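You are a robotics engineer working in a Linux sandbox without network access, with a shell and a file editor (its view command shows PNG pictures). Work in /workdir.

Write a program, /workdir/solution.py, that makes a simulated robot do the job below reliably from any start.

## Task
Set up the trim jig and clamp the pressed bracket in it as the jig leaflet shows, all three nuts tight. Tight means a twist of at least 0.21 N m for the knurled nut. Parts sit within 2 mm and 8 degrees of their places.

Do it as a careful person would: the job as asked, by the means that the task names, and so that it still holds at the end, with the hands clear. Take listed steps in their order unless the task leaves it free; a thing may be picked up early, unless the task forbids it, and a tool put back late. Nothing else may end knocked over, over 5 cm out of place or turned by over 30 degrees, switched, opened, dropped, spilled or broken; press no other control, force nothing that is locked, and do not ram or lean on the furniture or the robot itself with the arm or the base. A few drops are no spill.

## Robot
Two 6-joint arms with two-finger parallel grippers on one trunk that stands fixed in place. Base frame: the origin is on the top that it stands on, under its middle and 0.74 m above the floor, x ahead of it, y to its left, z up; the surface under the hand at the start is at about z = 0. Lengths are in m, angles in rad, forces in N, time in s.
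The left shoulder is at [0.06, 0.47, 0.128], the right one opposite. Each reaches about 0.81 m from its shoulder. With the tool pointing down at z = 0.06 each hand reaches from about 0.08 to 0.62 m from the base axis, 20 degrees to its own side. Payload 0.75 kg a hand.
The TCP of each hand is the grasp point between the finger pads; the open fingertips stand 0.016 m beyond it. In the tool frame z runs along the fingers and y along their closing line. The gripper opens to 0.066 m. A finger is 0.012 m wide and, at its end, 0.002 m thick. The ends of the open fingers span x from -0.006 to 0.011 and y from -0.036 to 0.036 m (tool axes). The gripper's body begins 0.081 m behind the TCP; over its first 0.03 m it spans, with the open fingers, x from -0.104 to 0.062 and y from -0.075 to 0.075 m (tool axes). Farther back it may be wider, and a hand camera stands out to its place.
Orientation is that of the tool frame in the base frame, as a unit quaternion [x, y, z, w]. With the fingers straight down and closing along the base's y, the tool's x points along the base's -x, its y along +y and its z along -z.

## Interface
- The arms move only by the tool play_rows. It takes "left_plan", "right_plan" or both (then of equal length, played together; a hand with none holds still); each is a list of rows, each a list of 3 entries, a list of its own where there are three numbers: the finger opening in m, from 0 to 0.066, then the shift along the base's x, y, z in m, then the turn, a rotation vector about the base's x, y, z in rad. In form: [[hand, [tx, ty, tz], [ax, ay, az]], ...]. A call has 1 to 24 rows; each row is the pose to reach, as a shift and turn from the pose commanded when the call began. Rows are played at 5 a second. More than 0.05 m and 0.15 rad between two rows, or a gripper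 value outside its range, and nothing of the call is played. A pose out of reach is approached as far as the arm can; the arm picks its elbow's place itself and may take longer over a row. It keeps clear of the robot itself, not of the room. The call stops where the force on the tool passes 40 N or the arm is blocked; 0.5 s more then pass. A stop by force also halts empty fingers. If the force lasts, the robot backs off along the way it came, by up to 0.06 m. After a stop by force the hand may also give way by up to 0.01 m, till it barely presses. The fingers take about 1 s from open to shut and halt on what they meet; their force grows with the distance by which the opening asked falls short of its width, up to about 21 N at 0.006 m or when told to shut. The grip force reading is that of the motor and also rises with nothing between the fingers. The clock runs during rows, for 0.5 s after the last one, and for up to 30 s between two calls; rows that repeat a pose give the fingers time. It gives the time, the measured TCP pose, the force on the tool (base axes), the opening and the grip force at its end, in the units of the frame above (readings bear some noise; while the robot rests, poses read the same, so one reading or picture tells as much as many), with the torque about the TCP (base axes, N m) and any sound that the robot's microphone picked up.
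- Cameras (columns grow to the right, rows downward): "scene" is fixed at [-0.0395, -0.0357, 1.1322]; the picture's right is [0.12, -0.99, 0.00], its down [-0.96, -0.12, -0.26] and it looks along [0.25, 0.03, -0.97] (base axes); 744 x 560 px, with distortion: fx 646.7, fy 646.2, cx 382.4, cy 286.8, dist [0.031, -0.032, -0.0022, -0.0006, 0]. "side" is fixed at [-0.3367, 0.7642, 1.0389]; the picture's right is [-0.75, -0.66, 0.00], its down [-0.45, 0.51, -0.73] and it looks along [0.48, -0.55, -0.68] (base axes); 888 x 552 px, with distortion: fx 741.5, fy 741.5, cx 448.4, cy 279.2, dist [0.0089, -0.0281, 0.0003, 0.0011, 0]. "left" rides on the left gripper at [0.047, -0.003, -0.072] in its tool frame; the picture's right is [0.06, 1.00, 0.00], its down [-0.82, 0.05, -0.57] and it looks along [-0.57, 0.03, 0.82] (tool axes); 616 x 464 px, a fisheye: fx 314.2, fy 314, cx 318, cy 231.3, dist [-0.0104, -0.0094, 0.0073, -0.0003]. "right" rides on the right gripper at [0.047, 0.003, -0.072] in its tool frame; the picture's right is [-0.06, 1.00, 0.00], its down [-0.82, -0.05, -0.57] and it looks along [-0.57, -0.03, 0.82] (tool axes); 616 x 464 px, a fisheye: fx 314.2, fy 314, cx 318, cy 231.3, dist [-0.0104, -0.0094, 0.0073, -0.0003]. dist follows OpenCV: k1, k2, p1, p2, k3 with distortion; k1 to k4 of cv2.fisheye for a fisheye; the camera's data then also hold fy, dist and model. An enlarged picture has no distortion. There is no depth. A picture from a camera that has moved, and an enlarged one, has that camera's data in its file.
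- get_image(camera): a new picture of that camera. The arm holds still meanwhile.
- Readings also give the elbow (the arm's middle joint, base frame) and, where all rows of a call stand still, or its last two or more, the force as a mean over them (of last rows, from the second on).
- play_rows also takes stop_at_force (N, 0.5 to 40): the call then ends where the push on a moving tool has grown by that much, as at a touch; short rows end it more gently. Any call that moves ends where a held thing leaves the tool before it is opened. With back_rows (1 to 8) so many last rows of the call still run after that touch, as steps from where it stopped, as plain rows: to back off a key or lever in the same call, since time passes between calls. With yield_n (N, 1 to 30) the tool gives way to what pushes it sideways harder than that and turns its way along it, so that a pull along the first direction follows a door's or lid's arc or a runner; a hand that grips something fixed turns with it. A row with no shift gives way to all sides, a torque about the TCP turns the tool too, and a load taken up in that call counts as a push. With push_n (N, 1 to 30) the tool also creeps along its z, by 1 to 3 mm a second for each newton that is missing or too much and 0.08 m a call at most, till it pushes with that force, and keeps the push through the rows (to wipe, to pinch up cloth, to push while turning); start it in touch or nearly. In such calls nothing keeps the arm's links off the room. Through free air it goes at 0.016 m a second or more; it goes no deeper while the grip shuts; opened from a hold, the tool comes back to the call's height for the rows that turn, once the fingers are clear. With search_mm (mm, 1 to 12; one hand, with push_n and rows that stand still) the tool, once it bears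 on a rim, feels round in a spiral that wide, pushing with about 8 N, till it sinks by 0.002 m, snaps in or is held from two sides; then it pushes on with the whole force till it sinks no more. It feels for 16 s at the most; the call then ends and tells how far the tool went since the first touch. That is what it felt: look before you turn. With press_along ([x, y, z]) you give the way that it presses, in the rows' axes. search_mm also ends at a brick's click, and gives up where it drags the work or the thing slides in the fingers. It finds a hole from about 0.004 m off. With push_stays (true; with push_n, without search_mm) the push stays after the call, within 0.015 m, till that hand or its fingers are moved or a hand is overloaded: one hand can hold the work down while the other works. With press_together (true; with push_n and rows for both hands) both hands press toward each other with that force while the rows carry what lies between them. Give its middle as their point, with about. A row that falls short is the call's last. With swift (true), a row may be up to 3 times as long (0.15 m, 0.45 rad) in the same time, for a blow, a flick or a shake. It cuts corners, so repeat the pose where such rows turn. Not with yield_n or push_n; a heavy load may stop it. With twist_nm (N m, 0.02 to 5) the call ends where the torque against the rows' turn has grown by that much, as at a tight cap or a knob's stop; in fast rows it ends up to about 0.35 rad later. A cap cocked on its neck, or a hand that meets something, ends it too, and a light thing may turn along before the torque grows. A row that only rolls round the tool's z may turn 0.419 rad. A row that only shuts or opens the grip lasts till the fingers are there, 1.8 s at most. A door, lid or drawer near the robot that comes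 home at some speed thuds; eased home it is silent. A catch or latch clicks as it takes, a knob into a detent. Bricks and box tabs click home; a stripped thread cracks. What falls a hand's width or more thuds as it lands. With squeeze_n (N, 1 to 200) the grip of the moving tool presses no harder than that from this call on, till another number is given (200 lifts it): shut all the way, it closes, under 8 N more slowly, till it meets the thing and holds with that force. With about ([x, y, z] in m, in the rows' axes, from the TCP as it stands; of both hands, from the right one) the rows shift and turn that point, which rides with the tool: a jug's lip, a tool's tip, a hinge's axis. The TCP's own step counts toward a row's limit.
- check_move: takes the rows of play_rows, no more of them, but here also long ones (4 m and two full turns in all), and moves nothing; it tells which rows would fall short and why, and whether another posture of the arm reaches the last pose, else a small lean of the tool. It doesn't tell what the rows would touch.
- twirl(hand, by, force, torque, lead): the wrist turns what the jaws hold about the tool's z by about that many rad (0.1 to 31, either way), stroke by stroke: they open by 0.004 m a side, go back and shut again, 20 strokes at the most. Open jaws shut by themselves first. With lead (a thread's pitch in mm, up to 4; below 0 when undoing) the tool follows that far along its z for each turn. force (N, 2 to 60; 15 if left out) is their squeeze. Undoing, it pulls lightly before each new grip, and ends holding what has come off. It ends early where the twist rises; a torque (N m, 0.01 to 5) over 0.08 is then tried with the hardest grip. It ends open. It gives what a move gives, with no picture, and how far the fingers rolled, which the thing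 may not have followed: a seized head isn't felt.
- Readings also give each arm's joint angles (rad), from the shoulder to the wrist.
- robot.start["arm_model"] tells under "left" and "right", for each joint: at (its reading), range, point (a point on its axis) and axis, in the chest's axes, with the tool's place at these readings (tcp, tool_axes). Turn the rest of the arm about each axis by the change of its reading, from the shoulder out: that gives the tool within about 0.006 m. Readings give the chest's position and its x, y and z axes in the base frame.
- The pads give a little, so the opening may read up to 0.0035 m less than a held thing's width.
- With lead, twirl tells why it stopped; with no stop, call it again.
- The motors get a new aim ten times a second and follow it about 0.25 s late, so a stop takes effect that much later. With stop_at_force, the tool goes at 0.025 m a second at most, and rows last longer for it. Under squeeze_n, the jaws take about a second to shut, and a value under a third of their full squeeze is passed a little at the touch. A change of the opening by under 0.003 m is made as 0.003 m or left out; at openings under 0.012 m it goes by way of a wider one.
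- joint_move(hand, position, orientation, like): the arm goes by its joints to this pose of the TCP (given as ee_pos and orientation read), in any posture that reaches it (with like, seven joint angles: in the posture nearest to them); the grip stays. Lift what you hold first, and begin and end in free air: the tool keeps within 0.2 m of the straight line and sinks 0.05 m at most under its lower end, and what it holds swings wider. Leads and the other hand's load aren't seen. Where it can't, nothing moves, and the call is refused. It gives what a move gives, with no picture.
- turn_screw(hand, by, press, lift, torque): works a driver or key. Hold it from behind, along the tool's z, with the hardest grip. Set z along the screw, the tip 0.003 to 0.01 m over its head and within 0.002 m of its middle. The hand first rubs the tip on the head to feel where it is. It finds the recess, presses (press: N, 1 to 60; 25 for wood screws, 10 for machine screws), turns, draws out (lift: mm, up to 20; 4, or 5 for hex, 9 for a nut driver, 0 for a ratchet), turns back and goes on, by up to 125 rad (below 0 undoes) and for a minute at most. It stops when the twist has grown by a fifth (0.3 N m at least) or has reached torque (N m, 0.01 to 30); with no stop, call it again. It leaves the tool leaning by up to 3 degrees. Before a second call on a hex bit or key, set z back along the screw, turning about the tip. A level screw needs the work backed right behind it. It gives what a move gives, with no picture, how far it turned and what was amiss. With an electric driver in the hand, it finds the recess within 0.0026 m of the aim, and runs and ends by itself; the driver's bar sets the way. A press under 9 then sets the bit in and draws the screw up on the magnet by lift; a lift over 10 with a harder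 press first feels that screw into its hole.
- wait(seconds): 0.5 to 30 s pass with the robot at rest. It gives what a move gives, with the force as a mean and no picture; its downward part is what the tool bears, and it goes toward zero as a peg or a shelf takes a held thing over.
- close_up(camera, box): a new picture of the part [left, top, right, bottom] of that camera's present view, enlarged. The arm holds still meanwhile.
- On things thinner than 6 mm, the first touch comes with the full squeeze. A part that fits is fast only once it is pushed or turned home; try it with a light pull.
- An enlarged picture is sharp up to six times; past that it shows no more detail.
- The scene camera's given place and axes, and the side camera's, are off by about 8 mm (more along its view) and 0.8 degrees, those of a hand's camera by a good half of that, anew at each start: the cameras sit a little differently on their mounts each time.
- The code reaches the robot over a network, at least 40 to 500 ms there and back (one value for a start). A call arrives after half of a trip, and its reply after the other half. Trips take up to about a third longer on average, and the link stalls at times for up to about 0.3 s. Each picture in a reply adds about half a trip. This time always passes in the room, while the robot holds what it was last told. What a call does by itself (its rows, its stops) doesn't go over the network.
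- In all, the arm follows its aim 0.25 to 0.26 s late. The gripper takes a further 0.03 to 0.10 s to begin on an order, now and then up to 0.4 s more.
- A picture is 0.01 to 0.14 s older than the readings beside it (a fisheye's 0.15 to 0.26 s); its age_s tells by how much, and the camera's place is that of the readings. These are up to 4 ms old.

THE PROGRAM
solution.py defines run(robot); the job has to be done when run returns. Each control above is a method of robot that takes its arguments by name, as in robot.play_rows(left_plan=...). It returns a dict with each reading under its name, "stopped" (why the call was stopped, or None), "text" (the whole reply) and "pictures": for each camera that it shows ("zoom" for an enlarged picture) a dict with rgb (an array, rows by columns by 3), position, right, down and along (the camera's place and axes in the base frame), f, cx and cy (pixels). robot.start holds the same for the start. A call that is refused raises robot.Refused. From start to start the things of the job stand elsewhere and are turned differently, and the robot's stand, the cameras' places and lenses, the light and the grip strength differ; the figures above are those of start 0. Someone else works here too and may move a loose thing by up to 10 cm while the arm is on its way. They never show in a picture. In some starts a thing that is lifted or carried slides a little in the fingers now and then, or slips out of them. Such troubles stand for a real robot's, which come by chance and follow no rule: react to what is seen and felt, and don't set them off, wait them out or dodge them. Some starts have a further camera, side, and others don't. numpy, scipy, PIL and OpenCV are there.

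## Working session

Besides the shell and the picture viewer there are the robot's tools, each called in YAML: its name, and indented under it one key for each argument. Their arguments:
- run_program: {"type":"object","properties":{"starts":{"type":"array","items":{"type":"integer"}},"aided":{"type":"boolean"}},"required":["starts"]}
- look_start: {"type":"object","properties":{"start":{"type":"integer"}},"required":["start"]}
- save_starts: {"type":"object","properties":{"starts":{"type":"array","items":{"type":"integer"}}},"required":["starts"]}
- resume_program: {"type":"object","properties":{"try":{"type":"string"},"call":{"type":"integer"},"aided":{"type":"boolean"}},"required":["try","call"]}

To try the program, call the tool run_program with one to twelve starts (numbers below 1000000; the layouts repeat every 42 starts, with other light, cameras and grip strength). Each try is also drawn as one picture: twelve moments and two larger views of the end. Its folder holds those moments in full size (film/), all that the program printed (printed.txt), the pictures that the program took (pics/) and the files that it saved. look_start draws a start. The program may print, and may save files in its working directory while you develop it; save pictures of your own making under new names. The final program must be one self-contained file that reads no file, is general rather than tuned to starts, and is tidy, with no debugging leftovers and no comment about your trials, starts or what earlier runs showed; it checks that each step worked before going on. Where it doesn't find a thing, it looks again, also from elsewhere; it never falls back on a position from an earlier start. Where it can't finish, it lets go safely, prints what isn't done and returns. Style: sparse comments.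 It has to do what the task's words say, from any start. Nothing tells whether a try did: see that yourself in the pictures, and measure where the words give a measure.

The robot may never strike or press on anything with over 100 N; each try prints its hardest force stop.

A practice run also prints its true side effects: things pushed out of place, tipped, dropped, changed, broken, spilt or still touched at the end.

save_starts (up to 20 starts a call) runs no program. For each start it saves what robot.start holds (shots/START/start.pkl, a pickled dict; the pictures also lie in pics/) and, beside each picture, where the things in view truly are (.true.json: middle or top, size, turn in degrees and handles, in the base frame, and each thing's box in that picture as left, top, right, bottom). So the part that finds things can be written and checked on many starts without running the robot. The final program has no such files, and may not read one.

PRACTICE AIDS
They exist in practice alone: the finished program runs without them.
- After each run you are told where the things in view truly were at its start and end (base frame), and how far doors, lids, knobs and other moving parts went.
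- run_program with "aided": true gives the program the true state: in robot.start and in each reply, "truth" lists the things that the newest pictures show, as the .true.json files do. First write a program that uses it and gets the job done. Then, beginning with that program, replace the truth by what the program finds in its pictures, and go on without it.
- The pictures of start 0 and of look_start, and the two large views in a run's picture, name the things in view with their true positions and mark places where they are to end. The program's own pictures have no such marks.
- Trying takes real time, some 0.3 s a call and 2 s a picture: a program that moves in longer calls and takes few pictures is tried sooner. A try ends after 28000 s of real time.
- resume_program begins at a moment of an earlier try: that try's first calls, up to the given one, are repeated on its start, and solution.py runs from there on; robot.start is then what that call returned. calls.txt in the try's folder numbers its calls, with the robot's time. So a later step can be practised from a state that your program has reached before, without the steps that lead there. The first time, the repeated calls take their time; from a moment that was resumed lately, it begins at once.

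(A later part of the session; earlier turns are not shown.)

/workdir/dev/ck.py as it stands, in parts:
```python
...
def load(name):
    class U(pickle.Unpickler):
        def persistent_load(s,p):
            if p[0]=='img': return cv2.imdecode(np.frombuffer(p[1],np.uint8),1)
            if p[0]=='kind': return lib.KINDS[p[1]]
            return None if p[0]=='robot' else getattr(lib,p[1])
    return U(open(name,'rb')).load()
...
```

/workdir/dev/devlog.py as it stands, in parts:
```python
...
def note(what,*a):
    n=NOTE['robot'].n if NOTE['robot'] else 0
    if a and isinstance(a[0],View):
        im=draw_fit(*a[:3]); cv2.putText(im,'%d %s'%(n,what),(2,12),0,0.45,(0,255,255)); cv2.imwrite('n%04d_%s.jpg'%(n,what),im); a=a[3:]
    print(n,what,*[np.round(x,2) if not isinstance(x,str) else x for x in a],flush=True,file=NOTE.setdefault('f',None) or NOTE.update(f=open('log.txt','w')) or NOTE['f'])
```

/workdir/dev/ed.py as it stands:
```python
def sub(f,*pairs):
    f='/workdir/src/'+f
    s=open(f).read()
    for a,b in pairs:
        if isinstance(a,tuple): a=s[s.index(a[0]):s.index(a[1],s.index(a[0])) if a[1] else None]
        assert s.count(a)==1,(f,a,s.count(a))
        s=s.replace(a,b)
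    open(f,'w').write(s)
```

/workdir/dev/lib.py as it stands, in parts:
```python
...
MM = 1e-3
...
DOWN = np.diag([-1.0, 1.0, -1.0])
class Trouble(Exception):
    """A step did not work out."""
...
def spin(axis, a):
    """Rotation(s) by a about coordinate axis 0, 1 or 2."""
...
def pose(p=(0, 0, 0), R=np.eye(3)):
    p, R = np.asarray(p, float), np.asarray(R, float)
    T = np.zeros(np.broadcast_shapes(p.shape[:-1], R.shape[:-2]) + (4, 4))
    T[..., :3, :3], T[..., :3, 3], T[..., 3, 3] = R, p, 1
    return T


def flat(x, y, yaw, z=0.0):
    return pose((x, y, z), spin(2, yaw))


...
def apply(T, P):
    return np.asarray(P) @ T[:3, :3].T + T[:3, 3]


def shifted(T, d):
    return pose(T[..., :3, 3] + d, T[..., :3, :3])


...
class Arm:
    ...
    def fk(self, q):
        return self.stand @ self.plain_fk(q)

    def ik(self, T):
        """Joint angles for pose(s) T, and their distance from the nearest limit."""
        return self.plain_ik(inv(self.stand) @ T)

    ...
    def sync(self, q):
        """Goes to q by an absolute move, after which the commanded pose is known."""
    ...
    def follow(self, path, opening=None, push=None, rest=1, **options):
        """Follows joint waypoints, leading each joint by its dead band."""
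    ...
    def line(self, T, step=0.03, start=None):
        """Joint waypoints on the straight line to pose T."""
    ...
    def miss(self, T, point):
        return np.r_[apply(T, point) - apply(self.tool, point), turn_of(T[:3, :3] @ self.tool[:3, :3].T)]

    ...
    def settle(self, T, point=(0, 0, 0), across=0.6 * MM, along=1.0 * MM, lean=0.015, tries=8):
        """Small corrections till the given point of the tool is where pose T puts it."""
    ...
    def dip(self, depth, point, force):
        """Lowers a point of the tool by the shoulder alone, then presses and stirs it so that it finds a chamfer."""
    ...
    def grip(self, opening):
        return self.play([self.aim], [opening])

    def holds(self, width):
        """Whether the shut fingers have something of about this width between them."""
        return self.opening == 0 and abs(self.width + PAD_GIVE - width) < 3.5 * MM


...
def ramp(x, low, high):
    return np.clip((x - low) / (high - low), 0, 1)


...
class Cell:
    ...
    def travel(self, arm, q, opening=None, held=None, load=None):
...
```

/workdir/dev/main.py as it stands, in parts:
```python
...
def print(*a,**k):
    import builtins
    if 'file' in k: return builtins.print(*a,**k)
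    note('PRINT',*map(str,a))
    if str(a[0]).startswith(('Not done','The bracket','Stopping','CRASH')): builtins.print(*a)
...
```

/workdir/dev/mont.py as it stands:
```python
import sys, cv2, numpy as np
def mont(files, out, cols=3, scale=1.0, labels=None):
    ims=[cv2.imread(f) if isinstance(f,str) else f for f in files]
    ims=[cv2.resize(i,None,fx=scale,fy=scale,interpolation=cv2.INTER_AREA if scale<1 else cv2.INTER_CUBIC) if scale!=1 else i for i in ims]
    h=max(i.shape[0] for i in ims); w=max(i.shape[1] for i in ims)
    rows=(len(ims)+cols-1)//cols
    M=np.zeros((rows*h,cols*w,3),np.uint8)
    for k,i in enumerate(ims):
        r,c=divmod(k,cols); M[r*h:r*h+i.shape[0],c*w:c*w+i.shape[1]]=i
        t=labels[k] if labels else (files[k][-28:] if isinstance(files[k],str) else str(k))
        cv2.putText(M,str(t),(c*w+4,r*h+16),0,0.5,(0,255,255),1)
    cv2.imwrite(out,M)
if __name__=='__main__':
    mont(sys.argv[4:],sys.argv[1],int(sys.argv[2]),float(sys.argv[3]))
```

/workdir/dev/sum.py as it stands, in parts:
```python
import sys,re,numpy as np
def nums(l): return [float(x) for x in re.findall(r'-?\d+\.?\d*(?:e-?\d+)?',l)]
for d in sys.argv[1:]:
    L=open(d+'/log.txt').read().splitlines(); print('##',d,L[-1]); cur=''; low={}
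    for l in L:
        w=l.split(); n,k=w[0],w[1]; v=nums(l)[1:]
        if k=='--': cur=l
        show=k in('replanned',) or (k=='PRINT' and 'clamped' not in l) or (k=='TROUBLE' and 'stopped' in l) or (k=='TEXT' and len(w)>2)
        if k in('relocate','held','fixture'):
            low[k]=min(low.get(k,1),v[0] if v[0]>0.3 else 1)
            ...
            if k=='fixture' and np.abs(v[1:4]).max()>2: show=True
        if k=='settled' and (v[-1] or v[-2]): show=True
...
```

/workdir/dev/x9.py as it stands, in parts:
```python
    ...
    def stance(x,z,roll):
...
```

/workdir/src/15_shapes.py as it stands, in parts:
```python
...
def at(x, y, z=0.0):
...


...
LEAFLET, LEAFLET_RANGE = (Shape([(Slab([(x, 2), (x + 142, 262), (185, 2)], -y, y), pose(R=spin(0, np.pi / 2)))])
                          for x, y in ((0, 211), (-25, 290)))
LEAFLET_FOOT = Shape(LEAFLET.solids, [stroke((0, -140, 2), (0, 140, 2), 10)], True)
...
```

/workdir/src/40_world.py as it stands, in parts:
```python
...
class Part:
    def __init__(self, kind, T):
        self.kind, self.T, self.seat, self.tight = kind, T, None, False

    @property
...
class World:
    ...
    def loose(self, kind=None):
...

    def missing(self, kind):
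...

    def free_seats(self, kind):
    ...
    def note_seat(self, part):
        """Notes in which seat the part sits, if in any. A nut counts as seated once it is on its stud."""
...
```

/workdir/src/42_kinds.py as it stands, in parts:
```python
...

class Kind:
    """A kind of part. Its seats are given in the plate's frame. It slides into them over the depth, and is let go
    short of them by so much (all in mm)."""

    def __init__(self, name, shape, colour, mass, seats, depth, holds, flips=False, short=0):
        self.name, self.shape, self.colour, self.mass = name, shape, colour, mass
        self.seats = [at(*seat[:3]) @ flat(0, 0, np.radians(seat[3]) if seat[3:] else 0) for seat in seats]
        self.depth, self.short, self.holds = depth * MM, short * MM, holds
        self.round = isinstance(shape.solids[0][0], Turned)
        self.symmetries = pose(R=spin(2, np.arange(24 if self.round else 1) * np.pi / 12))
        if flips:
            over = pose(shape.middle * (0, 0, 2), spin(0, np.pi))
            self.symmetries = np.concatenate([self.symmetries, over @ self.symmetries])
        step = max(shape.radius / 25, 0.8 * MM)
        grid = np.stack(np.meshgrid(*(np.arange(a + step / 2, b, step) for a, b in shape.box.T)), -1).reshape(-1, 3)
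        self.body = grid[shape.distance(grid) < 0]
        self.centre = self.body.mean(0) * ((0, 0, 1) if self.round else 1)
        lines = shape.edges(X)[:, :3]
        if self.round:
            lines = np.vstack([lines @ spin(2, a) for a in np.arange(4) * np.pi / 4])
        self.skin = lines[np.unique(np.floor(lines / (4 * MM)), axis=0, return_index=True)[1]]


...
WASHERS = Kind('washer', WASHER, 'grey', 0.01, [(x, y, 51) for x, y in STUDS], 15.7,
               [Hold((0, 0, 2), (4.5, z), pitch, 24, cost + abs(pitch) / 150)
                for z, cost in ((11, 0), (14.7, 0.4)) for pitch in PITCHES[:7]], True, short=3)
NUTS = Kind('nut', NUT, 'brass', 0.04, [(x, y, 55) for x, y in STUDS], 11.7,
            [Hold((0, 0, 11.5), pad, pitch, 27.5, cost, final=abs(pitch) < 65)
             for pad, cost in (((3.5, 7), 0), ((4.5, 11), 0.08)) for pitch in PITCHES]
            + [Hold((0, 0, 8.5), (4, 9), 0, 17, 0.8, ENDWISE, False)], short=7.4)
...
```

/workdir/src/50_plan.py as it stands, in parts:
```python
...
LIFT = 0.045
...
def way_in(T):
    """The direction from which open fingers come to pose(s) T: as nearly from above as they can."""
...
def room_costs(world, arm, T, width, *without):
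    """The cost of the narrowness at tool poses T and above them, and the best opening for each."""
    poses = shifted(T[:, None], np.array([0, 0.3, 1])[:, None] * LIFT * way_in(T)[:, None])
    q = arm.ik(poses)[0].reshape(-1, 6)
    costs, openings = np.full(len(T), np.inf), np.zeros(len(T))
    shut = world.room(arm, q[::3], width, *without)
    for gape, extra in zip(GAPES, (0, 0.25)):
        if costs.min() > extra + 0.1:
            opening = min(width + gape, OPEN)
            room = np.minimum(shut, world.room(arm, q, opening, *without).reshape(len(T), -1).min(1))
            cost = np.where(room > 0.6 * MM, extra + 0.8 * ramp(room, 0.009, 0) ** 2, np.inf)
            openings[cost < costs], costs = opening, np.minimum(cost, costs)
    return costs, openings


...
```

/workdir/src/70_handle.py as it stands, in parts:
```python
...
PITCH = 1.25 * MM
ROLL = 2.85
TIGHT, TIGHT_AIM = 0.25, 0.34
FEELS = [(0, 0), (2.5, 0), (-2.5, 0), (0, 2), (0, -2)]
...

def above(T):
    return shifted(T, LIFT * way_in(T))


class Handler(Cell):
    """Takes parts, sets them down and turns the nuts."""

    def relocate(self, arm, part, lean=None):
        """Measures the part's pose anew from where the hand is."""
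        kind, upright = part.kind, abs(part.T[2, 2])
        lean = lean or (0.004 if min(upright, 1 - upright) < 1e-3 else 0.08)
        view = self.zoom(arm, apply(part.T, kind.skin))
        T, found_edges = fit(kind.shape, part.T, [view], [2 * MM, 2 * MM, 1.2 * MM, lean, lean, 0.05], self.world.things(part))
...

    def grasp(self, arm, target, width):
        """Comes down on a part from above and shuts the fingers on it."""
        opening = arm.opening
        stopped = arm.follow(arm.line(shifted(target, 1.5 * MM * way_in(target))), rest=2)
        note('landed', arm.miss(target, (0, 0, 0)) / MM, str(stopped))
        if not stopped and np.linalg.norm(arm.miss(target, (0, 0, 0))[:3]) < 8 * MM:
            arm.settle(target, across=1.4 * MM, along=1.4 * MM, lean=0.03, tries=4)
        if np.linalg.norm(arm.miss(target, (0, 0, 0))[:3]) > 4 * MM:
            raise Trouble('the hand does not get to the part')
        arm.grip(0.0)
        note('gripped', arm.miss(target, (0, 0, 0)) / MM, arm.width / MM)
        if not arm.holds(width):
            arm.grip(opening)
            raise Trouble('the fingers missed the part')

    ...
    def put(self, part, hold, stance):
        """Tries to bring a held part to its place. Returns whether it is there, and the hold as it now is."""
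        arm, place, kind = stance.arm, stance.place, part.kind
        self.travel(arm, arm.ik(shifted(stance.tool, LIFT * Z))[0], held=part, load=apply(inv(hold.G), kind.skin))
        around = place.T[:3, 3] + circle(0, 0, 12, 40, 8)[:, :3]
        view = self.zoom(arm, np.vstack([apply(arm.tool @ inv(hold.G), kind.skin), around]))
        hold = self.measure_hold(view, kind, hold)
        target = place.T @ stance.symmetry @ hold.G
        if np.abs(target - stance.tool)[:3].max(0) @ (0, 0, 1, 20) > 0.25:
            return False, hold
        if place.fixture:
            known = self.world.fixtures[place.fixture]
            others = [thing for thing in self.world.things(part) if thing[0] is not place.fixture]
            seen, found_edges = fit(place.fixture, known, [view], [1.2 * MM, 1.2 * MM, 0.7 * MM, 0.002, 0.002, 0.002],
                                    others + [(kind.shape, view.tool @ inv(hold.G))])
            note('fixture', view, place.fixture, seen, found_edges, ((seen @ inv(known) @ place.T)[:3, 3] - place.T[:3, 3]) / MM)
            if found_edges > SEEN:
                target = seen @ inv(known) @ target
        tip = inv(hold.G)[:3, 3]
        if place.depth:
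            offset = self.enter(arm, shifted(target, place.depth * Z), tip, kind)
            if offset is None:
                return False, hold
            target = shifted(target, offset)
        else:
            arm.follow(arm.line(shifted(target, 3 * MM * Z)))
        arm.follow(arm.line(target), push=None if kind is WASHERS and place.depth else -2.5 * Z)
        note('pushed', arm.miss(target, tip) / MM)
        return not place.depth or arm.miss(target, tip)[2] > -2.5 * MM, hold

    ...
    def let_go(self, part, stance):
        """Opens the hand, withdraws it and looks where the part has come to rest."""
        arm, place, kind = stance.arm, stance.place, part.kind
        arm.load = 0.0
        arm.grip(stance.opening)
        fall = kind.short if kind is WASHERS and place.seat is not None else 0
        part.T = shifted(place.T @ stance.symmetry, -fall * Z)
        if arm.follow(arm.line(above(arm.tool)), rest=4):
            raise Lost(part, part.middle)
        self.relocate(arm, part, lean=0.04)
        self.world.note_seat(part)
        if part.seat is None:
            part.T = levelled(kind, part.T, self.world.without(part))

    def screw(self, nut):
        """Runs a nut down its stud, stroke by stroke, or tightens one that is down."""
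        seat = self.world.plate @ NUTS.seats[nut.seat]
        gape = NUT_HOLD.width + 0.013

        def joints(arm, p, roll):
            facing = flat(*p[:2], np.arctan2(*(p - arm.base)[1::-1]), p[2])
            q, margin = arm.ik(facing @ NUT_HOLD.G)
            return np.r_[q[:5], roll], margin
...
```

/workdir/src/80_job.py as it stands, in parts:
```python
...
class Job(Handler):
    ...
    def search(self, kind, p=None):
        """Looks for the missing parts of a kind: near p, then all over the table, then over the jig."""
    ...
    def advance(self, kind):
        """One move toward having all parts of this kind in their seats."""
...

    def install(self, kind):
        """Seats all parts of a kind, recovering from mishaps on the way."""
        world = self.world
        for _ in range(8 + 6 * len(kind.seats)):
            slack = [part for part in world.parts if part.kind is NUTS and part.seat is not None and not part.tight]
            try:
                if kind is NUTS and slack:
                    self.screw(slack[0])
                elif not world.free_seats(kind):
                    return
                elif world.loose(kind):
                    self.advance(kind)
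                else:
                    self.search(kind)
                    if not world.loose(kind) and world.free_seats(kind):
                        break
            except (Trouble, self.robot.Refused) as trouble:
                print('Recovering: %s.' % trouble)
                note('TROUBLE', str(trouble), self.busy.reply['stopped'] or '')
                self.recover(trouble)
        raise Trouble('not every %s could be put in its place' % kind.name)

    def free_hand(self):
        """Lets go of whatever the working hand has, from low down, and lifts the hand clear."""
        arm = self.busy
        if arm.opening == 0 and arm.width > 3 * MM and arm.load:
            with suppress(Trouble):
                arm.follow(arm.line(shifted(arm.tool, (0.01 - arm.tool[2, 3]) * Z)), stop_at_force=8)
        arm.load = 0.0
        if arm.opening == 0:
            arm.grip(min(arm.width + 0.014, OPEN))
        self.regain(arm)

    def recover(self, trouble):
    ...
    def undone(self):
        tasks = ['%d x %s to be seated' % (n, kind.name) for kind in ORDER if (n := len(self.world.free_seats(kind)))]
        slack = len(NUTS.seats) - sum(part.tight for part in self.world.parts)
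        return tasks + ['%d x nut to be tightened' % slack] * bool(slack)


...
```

```bash
cd /workdir/dev; python3 - <<'E'
from ed import sub
sub('15_shapes.py',("((0, 211), (-25, 290))","((0, 211), (-30, 300))"))
sub('40_world.py',("        self.kind, self.T, self.seat, self.tight = kind, T, None, False\n",
"        self.kind, self.T, self.seat = kind, T, None\n        self.snug, self.twists = False, []\n"))
sub('50_plan.py',("extra + 0.8 * ramp(room, 0.009, 0) ** 2, np.inf)","extra + 0.8 * ramp(room, 0.009, 0) ** 2 + ramp(room, 0.003, 0), np.inf)"))
sub('42_kinds.py',(("class Kind:","        self.round = "),'''class Kind:
    """A kind of part. Its seats are given in the plate's frame. It slides into them over the depth, is let go
    short of them by so much, and then falls by so much (all in mm)."""

    def __init__(self, name, shape, colour, mass, seats, depth, holds, flips=False, short=0, fall=0):
        self.name, self.shape, self.colour, self.mass = name, shape, colour, mass
        self.seats = [at(*seat[:3]) @ flat(0, 0, np.radians(seat[3]) if seat[3:] else 0) for seat in seats]
        self.depth, self.short, self.fall, self.holds = depth * MM, short * MM, fall * MM, holds
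'''),("True, short=3)","True, short=3, fall=3)"))
sub('70_handle.py',
(("TIGHT, TIGHT_AIM","def above"),'''TIGHT, SURELY_TIGHT, TIGHT_AIM = 0.21, 0.29, 0.36
FEELS = [(0, 0), (2.5, 0), (-2.5, 0), (0, 2), (0, -2)]
NUT_WIDTH, NUT_GAPE = 27.5 * MM, 40.5 * MM
RUNNING_GRIP, TIGHTENING_GRIP = np.array([(0, 0, 18), (1.5, 0, 14.8)]) * MM


'''),
('''class Handler(Cell):''','''def nut_stance(arm, p, roll, grip=RUNNING_GRIP):
    """Joint angles that put the given point of the tool on the foot of a nut at p, and their margin."""
    q, margin = arm.ik(pose(p + grip[2] * Z, spin(2, np.arctan2(*(p - arm.base)[1::-1])) @ DOWN))
    return arm.ik(arm.fk(np.r_[q[:5], roll]) @ pose(-grip[0] * X))[0], margin


class Handler(Cell):'''),
(("    def grasp(","        if np.linalg.norm(arm.miss(target, (0, 0, 0))[:3]) > 4"),'''    def grasp(self, arm, target, width, within=1.4 * MM):
        """Comes down on a part from above and shuts the fingers on it."""
        opening = arm.opening
        stopped = arm.follow(arm.line(shifted(target, 1.5 * MM * way_in(target))), rest=2)
        note('landed', arm.miss(target, (0, 0, 0)) / MM, str(stopped))
        for limit in (14 * MM, 6 * MM, 3 * MM):
            if not stopped and np.linalg.norm(arm.miss(target, (0, 0, 0))[:3]) < limit:
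                arm.settle(target, across=within, along=1.4 * MM, lean=0.03, tries=2)
'''),
('''        arm.follow(arm.line(target), push=None if kind is WASHERS and place.depth else -2.5 * Z)
''','''        fall = kind.fall if place.depth else 0
        arm.follow(arm.line(target), push=None if fall else -2.5 * Z)
'''),
("arm.miss(target, tip)[2] > -2.5 * MM, hold","arm.miss(target, tip)[2] > -2.5 * MM - fall, hold"),
('''        fall = kind.short if kind is WASHERS and place.seat is not None else 0
        part.T = shifted(place.T @ stance.symmetry, -fall * Z)
''','''        part.T = shifted(place.T @ stance.symmetry, -(kind.fall if place.depth else 0) * Z)
'''),
(("    def screw(self",None),'''    def take_nut(self, nut, roll, grip):
        """Shuts the better placed hand on a nut that is on its stud, and returns that arm."""
        over = nut.T[:3, 3] + LIFT * Z
        arm = max(self.arms, key=lambda arm: min(nut_stance(arm, over, 0)[1], 0.3) + 0.05 * (arm is self.busy))
        self.travel(arm, nut_stance(arm, over, roll, grip)[0], NUT_GAPE)
        self.relocate(arm, nut, lean=0.04)
        self.grasp(arm, arm.fk(nut_stance(arm, nut.T[:3, 3], roll, grip)[0]), NUT_WIDTH, 1.4 * MM - grip[0] / 2.5)
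        return arm

    def leave_nut(self, arm, nut):
        """Lets go of a nut, and returns how far it is still above its seat."""
        arm.grip(NUT_GAPE)
        arm.follow(arm.line(above(arm.tool)), rest=4)
        if arm.lost:
            arm.sync(arm.q)
        self.relocate(arm, nut, lean=0.04)
        self.world.note_seat(nut)
        return nut.T[2, 3] - NUTS.seats[0][2, 3]

    def screw(self, nut):
        """Runs a nut down its stud, stroke by stroke, till it resists."""
        arm, bottom = self.take_nut(nut, -ROLL, RUNNING_GRIP), NUTS.seats[0][2, 3]
        p = nut.T[:3, 3].copy()
        if p[2] > bottom + 0.6 * NUTS.short:
            arm.dip(0.0, (0, 0, 0), 4.0)
        for _ in range(9):
            start = arm.q[5]
            stopped = arm.roll(ROLL, twist_nm=0.12)
            note('stroke', arm.q[5], arm.torque[2], arm.miss(arm.fk(nut_stance(arm, p, arm.q[5])[0]), (0, 0, 0)) / MM, str(stopped)[:20])
            p[2] = max(p[2] - (arm.q[5] - start) * PITCH / (2 * np.pi), bottom)
            if stopped:
                break
            arm.drags.append(arm.torque[2])
            arm.grip(NUT_GAPE)
            arm.roll(-ROLL)
            arm.settle(arm.fk(nut_stance(arm, p, -ROLL)[0]), across=1.2 * MM, along=2 * MM, lean=0.035, tries=4)
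            arm.grip(0.0)
            if not arm.holds(NUT_WIDTH):
                break
        nut.T = pose(p)
        nut.snug = self.leave_nut(arm, nut) < 1.5 * MM
        note('snug', nut.snug, nut.T[2, 3] / MM)

    def tighten(self, nut):
        """Turns a nut that is down on in small steps, and notes the twist that it took before the fingers slid."""
        arm = self.take_nut(nut, -0.5 + 0.9 * np.sin(2.4 * len(nut.twists)), TIGHTENING_GRIP)
        start, twists = arm.q[5], [0.0]
        for step in np.arange(0.06, 1.6, 0.08):
            arm.roll(start + step)
            twists.append(arm.torque[2] - np.median(arm.drags))
            taken = sorted(twists)[-2]
            sliding = taken > 0.15 and max(twists[-2:]) < taken - 0.08
            if taken > TIGHT_AIM or sliding or (step > 0.6 and taken < 0.06):
                break
        note('tighten', np.array(twists), arm.reply[arm.name + '_finger_force'])
        nut.snug = self.leave_nut(arm, nut) < 2 * MM and taken > 0.06
        nut.twists = nut.twists + [taken] if nut.snug else []
'''))
sub('80_job.py',
(("    def install(","    def free_hand"),'''    def step(self, kind):
        """Does the next thing for this kind of part. Returns False where there is none."""
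        world = self.world
        nuts = [part for part in world.parts if part.kind is NUTS and part.seat is not None and kind is NUTS]
        slack = [nut for nut in nuts if not nut.snug]
        doubtful = [nut for nut in nuts if max(nut.twists, default=0) < SURELY_TIGHT and len(nut.twists) < 5]
        if slack:
            self.screw(slack[0])
        elif world.loose(kind):
            self.advance(kind)
        elif world.missing(kind):
            self.search(kind)
            return bool(world.loose(kind))
        elif doubtful:
            self.tighten(doubtful[0])
        else:
            return False
        return True

    def install(self, kind):
        """Seats all parts of a kind, recovering from mishaps on the way."""
        for _ in range(45 if kind is NUTS else 25):
            try:
                if not self.step(kind):
                    break
            except (Trouble, self.robot.Refused) as trouble:
                print('Recovering: %s.' % trouble)
                note('TROUBLE', str(trouble), self.busy.reply['stopped'] or '')
                self.recover(trouble)
        if self.world.free_seats(kind):
            raise Trouble('not every %s could be put in its place' % kind.name)

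'''),
("sum(part.tight for part in self.world.parts)","sum(max(part.twists, default=0) > TIGHT for part in self.world.parts)"))
E
cd ..; python3 dev/build.py dev/devlog.py dev/main.py; cd dev; python3 - <<'E'
from ck import *
arms,W=load('../runs/036_start0/ck.pkl')
p=np.array([0.27,0.05,0.055])
for roll in (-2.85,0,-0.5,2.85):
  for g in (RUNNING_GRIP,TIGHTENING_GRIP):
    q,m=nut_stance(arms[0],p,roll,g); print(q,m,apply(arms[0].fk(q),g)*1e3)
E
```

```text
2166 lines
[-1.11  0.46  1.44 -0.    1.24 -2.85] 0.7005215840965784 [270.  50.  55.]
[-1.11  0.46  1.45 -0.    1.23 -2.85] 0.6968669019973637 [270.  50.  55.]
[-1.11  0.46  1.44 -0.    1.24 -0.  ] 0.7005215840965784 [270.  50.  55.]
[-1.11  0.47  1.44 -0.    1.23 -0.  ] 0.6968669019973637 [270.  50.  55.]
[-1.11  0.46  1.44 -0.    1.24 -0.5 ] 0.7005215840965784 [270.  50.  55.]
[-1.11  0.47  1.44 -0.    1.23 -0.5 ] 0.6968669019973637 [270.  50.  55.]
[-1.11  0.46  1.44 -0.    1.24  2.85] 0.7005215840965784 [270.  50.  55.]
[-1.11  0.46  1.45 -0.    1.23  2.85] 0.6968669019973637 [270.  50.  55.]
```

run_program:
  starts: [66,69,64,76]

```text
start 66: the program ran to its end; ended at 867 s after 444 calls; force stops 0; side effects: none; picture: runs/038_start66/film.png
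truly, at the start (base frame, m): black rest button middle [0.136, 0.05, 0.016], turned 88.0 degrees; black rest button middle [0.269, 0.016, 0.015], turned -9.0 degrees; black rest button middle [0.12, -0.017, 0.016], turned -65.0 degrees; brass locating pin middle [0.513, 0.153, 0.023], turned -148.0 degrees; brass locating pin middle [0.481, -0.145, 0.023], turned -73.0 degrees; red guide post middle [0.201, 0.102, 0.036], turned -28.0 degrees; red guide post middle [0.451, 0.016, 0.036], turned 31.0 degrees; blue heel post middle [0.479, -0.025, 0.02], turned 11.0 degrees; blue heel post middle [0.167, -0.034, 0.02], turned -80.0 degrees; blue heel post middle [0.382, 0.108, 0.027], turned 109.0 degrees; pressed seat bracket middle [0.301, -0.651, 0.015], turned -4.0 degrees; clamp strap middle [0.412, -0.343, 0.02], turned -90.0 degrees; thick washer middle [0.33, -0.344, 0.017], turned -90.0 degrees; clamp strap middle [0.413, -0.389, 0.02], turned -90.0 degrees; thick washer middle [0.331, -0.39, 0.017], turned -90.0 degrees; clamp strap middle [0.413, -0.435, 0.02], turned -90.0 degrees
truly, at the end (base frame, m): black rest button middle [0.303, -0.054, 0.022], turned 73.0 degrees; black rest button middle [0.367, -0.15, 0.022], turned 93.0 degrees; black rest button middle [0.303, -0.246, 0.022], turned -44.0 degrees; brass locating pin middle [0.367, -0.054, 0.029], turned 169.0 degrees; brass locating pin middle [0.367, -0.246, 0.029], turned 13.0 degrees; red guide post middle [0.335, -0.022, 0.042], turned 3.0 degrees; red guide post middle [0.335, -0.278, 0.042], turned -30.0 degrees; blue heel post middle [0.431, -0.15, 0.026], turned 87.0 degrees; blue heel post middle [0.239, -0.054, 0.026], turned 85.0 degrees; blue heel post middle [0.239, -0.246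, 0.026], turned 20.0 degrees; pressed seat bracket middle [0.335, -0.15, 0.053], turned -90.0 degrees; clamp strap middle [0.269, -0.054, 0.046], turned -90.0 degrees; thick washer middle [0.271, -0.053, 0.053], turned -38.0 degrees; clamp strap middle [0.401, -0.149, 0.045], turned 90.0 degrees; thick washer middle [0.399, -0.15, 0.052], turned 111.0 degrees; clamp strap middle [0.269, -0.246, 0.046], turned -90.0 degrees
    return _wrapfunc(a, 'round', decimals=decimals, out=out)
    return _wrapit(obj, method, *args, **kwds)
    result = getattr(arr, method)(*args, **kwds)
numpy._core._exceptions._UFuncOutputCastingError: Cannot cast ufunc 'multiply' output from dtype('float64') to dtype('bool') with casting rule 'same_kind'

start 69: the program ran to its end; ended at 293 s after 114 calls; force stops 1, the hardest at 41 N; side effects: none; picture: runs/038_start69/film.png
truly, at the start (base frame, m): black rest button middle [0.307, 0.364, 0.016], turned -81.0 degrees; black rest button middle [0.314, 0.115, 0.016], turned -30.0 degrees; black rest button middle [0.137, 0.142, 0.011], turned 177.0 degrees; brass locating pin middle [-0.011, 0.103, 0.023], turned 46.0 degrees; brass locating pin middle [0.187, 0.328, 0.011], turned 180.0 degrees; red guide post middle [0.393, 0.255, 0.036], turned -77.0 degrees; red guide post middle [0.368, -0.038, 0.036], turned 87.0 degrees; blue heel post middle [0.443, 0.296, 0.02], turned -111.0 degrees; blue heel post middle [-0.001, 0.172, 0.02], turned 49.0 degrees; blue heel post middle [0.059, 0.34, 0.02], turned -62.0 degrees; pressed seat bracket middle [0.256, -0.491, 0.015], turned -146.0 degrees; clamp strap middle [0.314, -0.237, 0.02], turned -89.0 degrees; thick washer middle [0.232, -0.238, 0.017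], turned -89.0 degrees; clamp strap middle [0.315, -0.283, 0.02], turned -89.0 degrees; thick washer middle [0.233, -0.284, 0.017], turned -89.0 degrees; clamp strap middle [0.315, -0.329, 0.02], turned -89.0 degrees
truly, at the end (base frame, m): black rest button middle [0.307, 0.364, 0.016], turned -81.0 degrees; black rest button middle [0.314, 0.115, 0.016], turned -30.0 degrees; black rest button middle [0.137, 0.142, 0.011], turned 177.0 degrees; brass locating pin middle [-0.011, 0.103, 0.023], turned 46.0 degrees; brass locating pin middle [0.187, 0.328, 0.011], turned 180.0 degrees; red guide post middle [0.393, 0.255, 0.036], turned -77.0 degrees; red guide post middle [0.368, -0.038, 0.036], turned 87.0 degrees; blue heel post middle [0.443, 0.296, 0.02], turned -111.0 degrees; blue heel post middle [-0.001, 0.172, 0.02], turned 49.0 degrees; blue heel post middle [0.059, 0.34, 0.02], turned -62.0 degrees; pressed seat bracket middle [0.256, -0.491, 0.015], turned -146.0 degrees; clamp strap middle [0.314, -0.237, 0.02], turned -89.0 degrees; thick washer middle [0.232, -0.238, 0.017], turned -89.0 degrees; clamp strap middle [0.315, -0.283, 0.02], turned -89.0 degrees; thick washer middle [0.233, -0.284, 0.017], turned -89.0 degrees; clamp strap middle [0.315, -0.329, 0.02], turned -89.0 degrees
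Stopping: the right arm was stopped: stopped in row 16 (right hand): the force on the tool passed its limit at 41 N (the readings are from after the stop); the commanded pose is now the measured one.
Not done: 3 x rest button to be seated, 2 x locating pin to be seated, 3 x heel post to be seated, 2 x guide post to be seated, 1 x bracket to be seated, 3 x strap to be seated, 3 x washer to be seated, 3 x nut to be seated, 3 x nut to be tightened.

start 64: the program ran to its end; ended at 981 s after 465 calls; force stops 1, the hardest at 49 N; side effects: none; picture: runs/038_start64/film.png
truly, at the start (base frame, m): black rest button middle [0.31, 0.31, 0.016], turned 49.0 degrees; black rest button middle [0.05, 0.192, 0.016], turned 107.0 degrees; black rest button middle [0.2, 0.066, 0.015], turned 153.0 degrees; brass locating pin middle [0.532, 0.184, 0.023], turned 143.0 degrees; brass locating pin middle [0.44, 0.289, 0.023], turned 105.0 degrees; red guide post middle [0.434, -0.098, 0.036], turned -24.0 degrees; red guide post middle [0.383, 0.065, 0.036], turned -111.0 degrees; blue heel post middle [0.194, 0.327, 0.011], turned -158.0 degrees; blue heel post middle [0.441, 0.186, 0.02], turned 111.0 degrees; blue heel post middle [0.222, 0.266, 0.011], turned -21.0 degrees; pressed seat bracket middle [0.357, -0.54, 0.015], turned 0.0 degrees; clamp strap middle [0.348, -0.291, 0.02], turned -88.0 degrees; thick washer middle [0.267, -0.293, 0.017], turned -89.0 degrees; clamp strap middle [0.35, -0.337, 0.02], turned -89.0 degrees; thick washer middle [0.268, -0.339, 0.017], turned -89.0 degrees; clamp strap middle [0.351, -0.383, 0.02], turned -89.0 degrees
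truly, at the end (base frame, m): black rest button middle [0.253, -0.004, 0.022], turned 80.0 degrees; black rest button middle [0.317, -0.1, 0.022], turned 45.0 degrees; black rest button middle [0.253, -0.196, 0.022], turned 71.0 degrees; brass locating pin middle [0.317, -0.196, 0.029], turned 172.0 degrees; brass locating pin middle [0.317, -0.004, 0.029], turned 177.0 degrees; red guide post middle [0.285, 0.028, 0.042], turned -115.0 degrees; red guide post middle [0.285, -0.228, 0.042], turned -170.0 degrees; blue heel post middle [0.381, -0.1, 0.026], turned 146.0 degrees; blue heel post middle [0.189, -0.004, 0.026], turned 111.0 degrees; blue heel post middle [0.189, -0.196, 0.026], turned 131.0 degrees; pressed seat bracket middle [0.286, -0.1, 0.053], turned -90.0 degrees; clamp strap middle [0.219, -0.004, 0.046], turned -90.0 degrees; thick washer middle [0.221, -0.004, 0.053], turned 60.0 degrees; clamp strap middle [0.351, -0.101, 0.045], turned 90.0 degrees; thick washer middle [0.349, -0.1, 0.052], turned -45.0 degrees; clamp strap middle [0.219, -0.195, 0.046], turned -90.0 degrees
    return _wrapfunc(a, 'round', decimals=decimals, out=out)
    return _wrapit(obj, method, *args, **kwds)
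    result = getattr(arr, method)(*args, **kwds)
numpy._core._exceptions._UFuncOutputCastingError: Cannot cast ufunc 'multiply' output from dtype('float64') to dtype('bool') with casting rule 'same_kind'

start 76: the program ran to its end; ended at 2151 s after 1117 calls; force stops 7, the hardest at 40 N; side effects: trim rack a was pushed out of place; picture: runs/038_start76/film.png
truly, at the start (base frame, m): black rest button middle [0.357, 0.139, 0.016], turned 40.0 degrees; black rest button middle [0.175, -0.098, 0.016], turned -29.0 degrees; black rest button middle [0.096, -0.033, 0.016], turned -151.0 degrees; brass locating pin middle [0.281, -0.084, 0.023], turned 155.0 degrees; brass locating pin middle [0.476, -0.097, 0.023], turned -53.0 degrees; red guide post middle [0.555, 0.071, 0.036], turned 175.0 degrees; red guide post middle [0.487, -0.205, 0.017], turned 156.0 degrees; blue heel post middle [0.29, 0.166, 0.02], turned -133.0 degrees; blue heel post middle [0.138, 0.106, 0.02], turned 125.0 degrees; blue heel post middle [0.196, -0.045, 0.02], turned -26.0 degrees; pressed seat bracket middle [0.225, -0.684, 0.015], turned 171.0 degrees; clamp strap middle [0.401, -0.466, 0.02], turned -99.0 degrees; thick washer middle [0.32, -0.453, 0.017], turned -99.0 degrees; clamp strap middle [0.393, -0.512, 0.02], turned -99.0 degrees; thick washer middle [0.312, -0.499, 0.017], turned -99.0 degrees; clamp strap middle [0.386, -0.557, 0.02], turned -99.0 degrees
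truly, at the end (base frame, m): black rest button middle [0.303, -0.346, 0.022], turned 100.0 degrees; black rest button middle [0.367, -0.25, 0.022], turned 136.0 degrees; black rest button middle [0.303, -0.154, 0.022], turned -77.0 degrees; brass locating pin middle [0.367, -0.346, 0.029], turned -160.0 degrees; brass locating pin middle [0.367, -0.154, 0.029], turned 51.0 degrees; red guide post middle [0.335, -0.122, 0.042], turned 101.0 degrees; red guide post middle [0.335, -0.378, 0.042], turned -94.0 degrees; blue heel post middle [0.239, -0.154, 0.026], turned -178.0 degrees; blue heel post middle [0.431, -0.25, 0.026], turned -85.0 degrees; blue heel post middle [0.239, -0.346, 0.026], turned -103.0 degrees; pressed seat bracket middle [0.336, -0.261, 0.064], turned -89.0 degrees; clamp strap middle [0.401, -0.466, 0.02], turned -99.0 degrees; thick washer middle [0.32, -0.453, 0.017], turned -99.0 degrees; clamp strap middle [0.393, -0.512, 0.02], turned -99.0 degrees; thick washer middle [0.312, -0.499, 0.017], turned -99.0 degrees; clamp strap middle [0.386, -0.557, 0.02], turned -99.0 degrees
Stopping: not every bracket could be put in its place.
Not done: 1 x bracket to be seated, 3 x strap to be seated, 3 x washer to be seated, 3 x nut to be seated, 3 x nut to be tightened.
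```

```bash
cd /workdir; sed -i "s/np.round(x,2) if not isinstance(x,str) else x/np.round(np.asarray(x,float),2) if not isinstance(x,str) else x/" dev/devlog.py; python3 dev/sum.py runs/038_start66 runs/038_start64 runs/038_start69 | cut -c1-220
```

```text
## runs/038_start66 444 END 69.64
     79 find rest button 1.15 [277.3 20.86 16.68] 45.19
   145 -- locating pin l(519,159,36 t15 o37) l(373,-50,42 t15 o37)
     164 settled [ 0.81 -0.91 2.82 -22.72 -13.66 1.28] 2.5 0
     170 settled [ 0.39 1.12 -1. -0.21 -5.71 4.1 ] -2.5 0
     172 pushed [ 0.18 -0.81 -3.86 5.02 2.93 1.69]
     174 replanned l(373,-50,41 t15 o37)
     176 held 0.81 [-0.86 0.03 -0.31] [ 0.41 -8.31 -0.08]
     180 PRINT Recovering: a pose is out of reach.
   388 -- nut r(234,-343,23 t0 o42) r(409,-145,85 t0 o42)
  File "/workdir/dev/sum.py", line 6, in <module>
    w=l.split(); n,k=w[0],w[1]; v=nums(l)[1:]
                     ~^^^
IndexError: list index out of range
```

```bash
cd /workdir; python3 dev/sum.py runs/038_start76 | cut -c1-170 | head -120
```

```text
## runs/038_start76 1117 END 203.56
     81 find nut 1.13 [ 280.91 -567.98 8.48] 0.0
   166 -- heel post r(198,-46,36 t0 o37) r(433,-251,42 t0 o37)
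     168 PRINT Recovering: the heel post is not where it should be.
   224 -- heel post r(266,7,44 t0 o37) r(241,-347,42 t0 o37)
     240 settled [ 0.62 -0.94 -0.11 -1.29 3.21 -0.99] 2.5 0
     242 settled [-0.72 -0.52 0.16 -4.43 -0.47 -0.27] -2.5 0
     245 settled [ -0.55 0.27 -0.45 -12.15 9.13 -0.99] 0 2
     247 settled [ 0.82 0.48 -0.02 -4.8 -4.71 2.32] 0 -2
     250 replanned r(241,-347,41 t0 o37)
     252 held 0.76 [-0.26 -0. -0.08] [-0.28 -3.41 -0.01]
   305 -- bracket r(217,-686,25 t0 o55) r(333,-247,63 t0 o55)
     323 settled [ 1.09 1.28 -0.5 3.39 -1.69 2.21] 2.5 0
     325 settled [-0.22 0.4 -0.33 3.66 -2.08 4.47] -2.5 0
     327 settled [ 1.17 -0.23 0.69 6.97 -4.2 -0.76] 0 2
     329 settled [ 0.34 1.18 -0.33 3.25 0.04 5.13] 0 -2
     332 replanned r(332,-248,65 t1 o55)
     340 settled [ 1.07 0.68 -0.9 2.73 -6.19 1.44] 2.5 0
     342 settled [-1.11 -0.65 -0.09 -0.42 -0.05 -1.18] -2.5 0
     344 settled [ 1.14 -0.58 -0.28 4.51 -2.39 -2.16] 0 2
     346 settled [-0.04 0.09 -0.39 -0.82 -0.4 2.6 ] 0 -2
     349 replanned r(333,-248,65 t2 o55)
     355 settled [ 0.28 -0.09 1.34 2.25 0.41 1.19] 2.5 0
     357 settled [-0.13 0.53 1.17 4.67 -0.91 -5.89] -2.5 0
     359 settled [-0.3 -0.91 -0.98 -3.27 9.53 2.98] 0 2
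     362 settled [ 0.59 0.43 1.18 -0.18 -7.51 0.37] 0 -2
     365 replanned r(333,-246,63 t2 o55)
     371 settled [ 0.32 -0.52 1.48 2.11 -2.02 -0.15] 2.5 0
     373 settled [-0.14 -0.85 -0.35 2.6 -3.13 2.91] -2.5 0
     375 settled [ 0.7 -1. 0.19 4.56 -1.7 -2.56] 0 2
     377 settled [-0.34 0.57 1.3 8.37 -6.96 2.41] 0 -2
     380 replanned r(333,-246,63 t2 o55)
     386 settled [-1.22 0.11 -0.2 -0.83 4.18 -4.11] 2.5 0
     388 settled [-0.05 -0.31 -0.51 5.78 -1.17 -0.06] -2.5 0
     390 settled [ 0.52 -0.39 -0.81 3.79 2. -3.8 ] 0 2
     394 settled [ 0.13 0.27 0.22 5.03 -8.7 4.69] 0 -2
     397 replanned r(333,-246,63 t3 o55)
     405 settled [ 0.14 -0.56 -0.09 -7.35 4.23 2.2 ] 2.5 0
     408 settled [-0.1 0.77 0.61 0.53 4. 9.4 ] -2.5 0
     410 settled [ 0.13 -0.21 0.43 -2.29 1.31 -3.95] 0 2
     413 settled [-0.06 0.24 -0.42 2. -2.82 1.51] 0 -2
     416 replanned r(216,-684,26 t3 o55)
   424 -- bracket r(224,-685,25 t0 o55) r(333,-254,63 t0 o55)
     424 PRINT Recovering: no free way for the right arm.
   426 -- bracket r(215,-684,22 t28 o55) r(333,-244,61 t28 o55)
     439 settled [-0.03 -0.83 0.74 -4.45 2.9 -3.96] 2.5 0
     441 settled [ 0.54 -0.51 0.8 -5.64 -4.18 1.48] -2.5 0
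     444 settled [ 0.14 -0.17 0.31 1.88 -5.02 4.03] 0 2
     447 settled [ 0.32 -0.68 -1.33 -2.54 2.17 -3.47] 0 -2
     450 replanned r(333,-245,62 t28 o55)
     457 settled [ 0.6 -0.26 0.7 2.75 -9.34 0.8 ] 2.5 0
     459 settled [ 1.17 0.33 1.17 1.67 -2.9 -1.85] -2.5 0
     461 settled [ 0.64 -1. 1.14 -6.11 4.59 -2.47] 0 2
     464 settled [ 0.77 -0.49 1.98 1.56 -2.57 3.34] 0 -2
     467 replanned r(333,-245,61 t28 o55)
     473 settled [ 0.33 0.16 -0.17 -4.02 -1.64 2.73] 2.5 0
     476 settled [0.27 0.14 0.08 0.62 1.4 3.08] -2.5 0
     478 settled [ 1.06 -0.42 1.05 -2.89 -2.54 -4.69] 0 2
     480 settled [ 0.81 0.28 1.97 -6.07 -8.31 -3.23] 0 -2
     483 replanned r(333,-245,62 t28 o55)
     489 settled [ 0.65 0.26 1.43 -0.42 -2.8 0.75] 2.5 0
     491 settled [-0.09 0.77 -0.3 -2.89 -3.54 4.56] -2.5 0
     494 settled [ 0.66 0.89 -0.47 -8.81 -3.85 0.18] 0 2
     497 settled [-0.32 -0.17 1.05 -0.39 -5.4 -2.2 ] 0 -2
     500 replanned r(134,166,24 t28 o55)
   508 -- bracket r(132,168,26 t40 o55) r(333,-249,64 t40 o55)
     516 PRINT Recovering: the hand does not get to the part.
   518 -- bracket r(148,150,23 t28 o55) r(333,-224,61 t28 o55)
     527 PRINT Setting the bracket down: the right arm was stopped: stopped in row 4 (right hand): the arm was blocked; the commanded pose is now the measu
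     529 replanned r(333,-224,62 t29 o55)
     530 PRINT Setting the bracket down: the right arm was stopped: stopped in row 6 (right hand): the arm was blocked; the commanded pose is now the measu
     532 replanned r(149,151,24 t29 o55)
     534 held 0.67 [ 1.04 0.44 -0.73] [-0.57 3.94 -0.55]
   539 -- bracket r(145,157,26 t28 o55) r(333,-230,64 t28 o55)
     547 PRINT Setting the bracket down: the right arm was stopped: stopped in row 5 (right hand): the arm was blocked; the commanded pose is now the measu
     549 replanned r(333,-230,63 t28 o55)
     550 PRINT Setting the bracket down: the right arm was stopped: stopped in row 5 (right hand): the arm was blocked; the commanded pose is now the measu
     552 replanned r(130,150,25 t28 o55)
     553 PRINT Setting the bracket down: the right arm was stopped: stopped in row 6 (right hand): the arm was blocked; the commanded pose is now the measu
     555 replanned r(116,156,25 t28 o55)
     556 PRINT Setting the bracket down: the right arm was stopped: stopped in row 8 (right hand): the arm was blocked; the commanded pose is now the measu
     558 replanned r(333,-230,63 t28 o55)
     559 PRINT Setting the bracket down: the right arm was stopped: stopped in row 5 (right hand): the force on the tool passed its limit at 40 N (the read
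     561 replanned r(144,156,25 t28 o55)
     563 held 0.69 [-2.56 0.48 -5.39] [ -0.02 -21.56 -0.18]
     565 replanned r(144,156,25 t28 o55)
     569 replanned r(144,156,25 t28 o55)
     573 replanned r(144,156,25 t28 o55)
     577 replanned r(144,156,25 t28 o55)
     577 PRINT Recovering: the bracket cannot be set down.
     577 TEXT stops so far: 10, the hardest at 40 N
   581 -- bracket r(117,183,26 t40 o55) r(333,-269,64 t40 o55)
     583 PRINT Recovering: the bracket is not where it should be.
     583 TEXT stops so far: 10, the hardest at 40 N
   596 -- bracket r(130,147,23 t28 o55) r(333,-257,61 t28 o55)
     604 PRINT Setting the bracket down: the right arm was stopped: stopped in row 7 (right hand): the arm was blocked; the commanded pose is now the measu
     606 replanned r(333,-257,61 t28 o55)
     607 PRINT Setting the bracket down: the right arm was stopped: stopped in row 6 (right hand): the force on the tool passed its limit at 40 N (the read
     609 replanned r(333,-257,61 t28 o55)
     610 PRINT Setting the bracket down: the right arm was stopped: stopped in row 6 (right hand): the arm was blocked; the commanded pose is now the measu
     612 replanned r(135,165,23 t28 o55)
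     614 held 0.53 [-0.1 0.02 3.16] [0.75 4.47 0.2 ]
   619 -- bracket r(149,151,23 t28 o55) r(332,-277,61 t28 o55)
     628 PRINT Recovering: the hand does not get to the part.
     628 TEXT stops so far: 13, the hardest at 40 N
   630 -- bracket r(132,168,26 t40 o55) r(333,-252,64 t40 o55)
     638 PRINT Setting the bracket down: the right arm was stopped: stopped in row 6 (right hand): the arm was blocked; the commanded pose is now the measu
     640 replanned r(333,-252,64 t40 o55)
     641 PRINT Setting the bracket down: the right arm was stopped: stopped in row 6 (right hand): the arm was blocked; the commanded pose is now the measu
     643 replanned r(130,169,26 t40 o55)
     644 PRINT Setting the bracket down: the right arm was stopped: stopped in row 7 (right hand): the arm was blocked; the commanded pose is now the measu
     646 replanned r(333,-252,64 t40 o55)
     647 PRINT Setting the bracket down: the right arm was stopped: stopped in row 6 (right hand): the arm was blocked; the commanded pose is now the measu
     649 replanned r(129,169,26 t40 o55)
     650 PRINT Setting the bracket down: the right arm was stopped: stopped in row 12 (right hand): the arm was blocked; the commanded pose is now the meas
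     652 replanned r(131,169,26 t40 o55)
     654 held 0.81 [-1.79 0.36 1.43] [ 0.68 -16.75 -0.16]
     654 PRINT Setting the bracket down: a pose is out of reach.
     656 replanned r(129,169,26 t40 o55)
     657 PRINT Setting the bracket down: the right arm was stopped: stopped in row 13 (right hand): the arm was blocked; the commanded pose is now the meas
```

```bash
cd /workdir; sed -i "s/        w=l.split(); n,k=w\[0\],w\[1\]/        w=l.split()\n        if len(w)<2 or not w[0].isdigit(): continue\n        n,k=w[0],w[1]/" dev/sum.py; sed -n 303,332p runs/038_start76/log.txt | cut -c1-150 >/dev/null; grep -n "" runs/038_start76/log.txt | sed -n '/^[0-9]*:305 /,/^[0-9]*:332 /p' | cut -d: -f2- | cut -c1-150; ls runs/038_start76/n03[0-3]*; cd dev; python3 mont.py /tmp/m.png 4 1 ../runs/038_start76/n03[0-3]*.jpg
```

```text
305 relocate 0.76 [ 0.19 -0.63  0.95] 1.23
305 == install bracket 79.91
305 -- bracket r(217,-686,25 t0 o55) r(333,-247,63 t0 o55)
308 relocate 0.71 [-0.04  1.57  1.57] 0.14
309 landed [ 0.47 -1.05 -1.75 -7.62 -4.22 -1.38] None
311 gripped [ 0.69 -0.98  0.48 -6.61 -5.16 -2.89] 38.8
315 held 0.55 [-1.78 -0.19  2.26] [ 0.34 -0.77 -0.15]
315 fixture 0.7 [-0.   -0.09  0.56]
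317 settled [ 0.22  0.6   1.7   5.32 -4.4   5.97] 0 0
318 entered [-0.66 -0.11  1.87  9.59 -7.36  7.39]
323 settled [ 1.09  1.28 -0.5   3.39 -1.69  2.21] 2.5 0
324 entered [  1.02  -1.37   1.74  12.4  -11.11   3.92]
325 settled [-0.22  0.4  -0.33  3.66 -2.08  4.47] -2.5 0
326 entered [ -0.17   2.9    1.63  12.8  -11.35   0.87]
327 settled [ 1.17 -0.23  0.69  6.97 -4.2  -0.76] 0 2
328 entered [  3.23   0.1    1.86  15.51 -12.14  -1.97]
329 settled [ 0.34  1.18 -0.33  3.25  0.04  5.13] 0 -2
330 entered [ -1.1    0.38   1.99  14.56 -10.47   1.87]
332 replanned r(332,-248,65 t1 o55)
runs/038_start76/n0305_relocate.jpg
runs/038_start76/n0308_relocate.jpg
runs/038_start76/n0315_fixture.jpg
runs/038_start76/n0315_held.jpg
runs/038_start76/n0334_fixture.jpg
runs/038_start76/n0334_held.jpg
```

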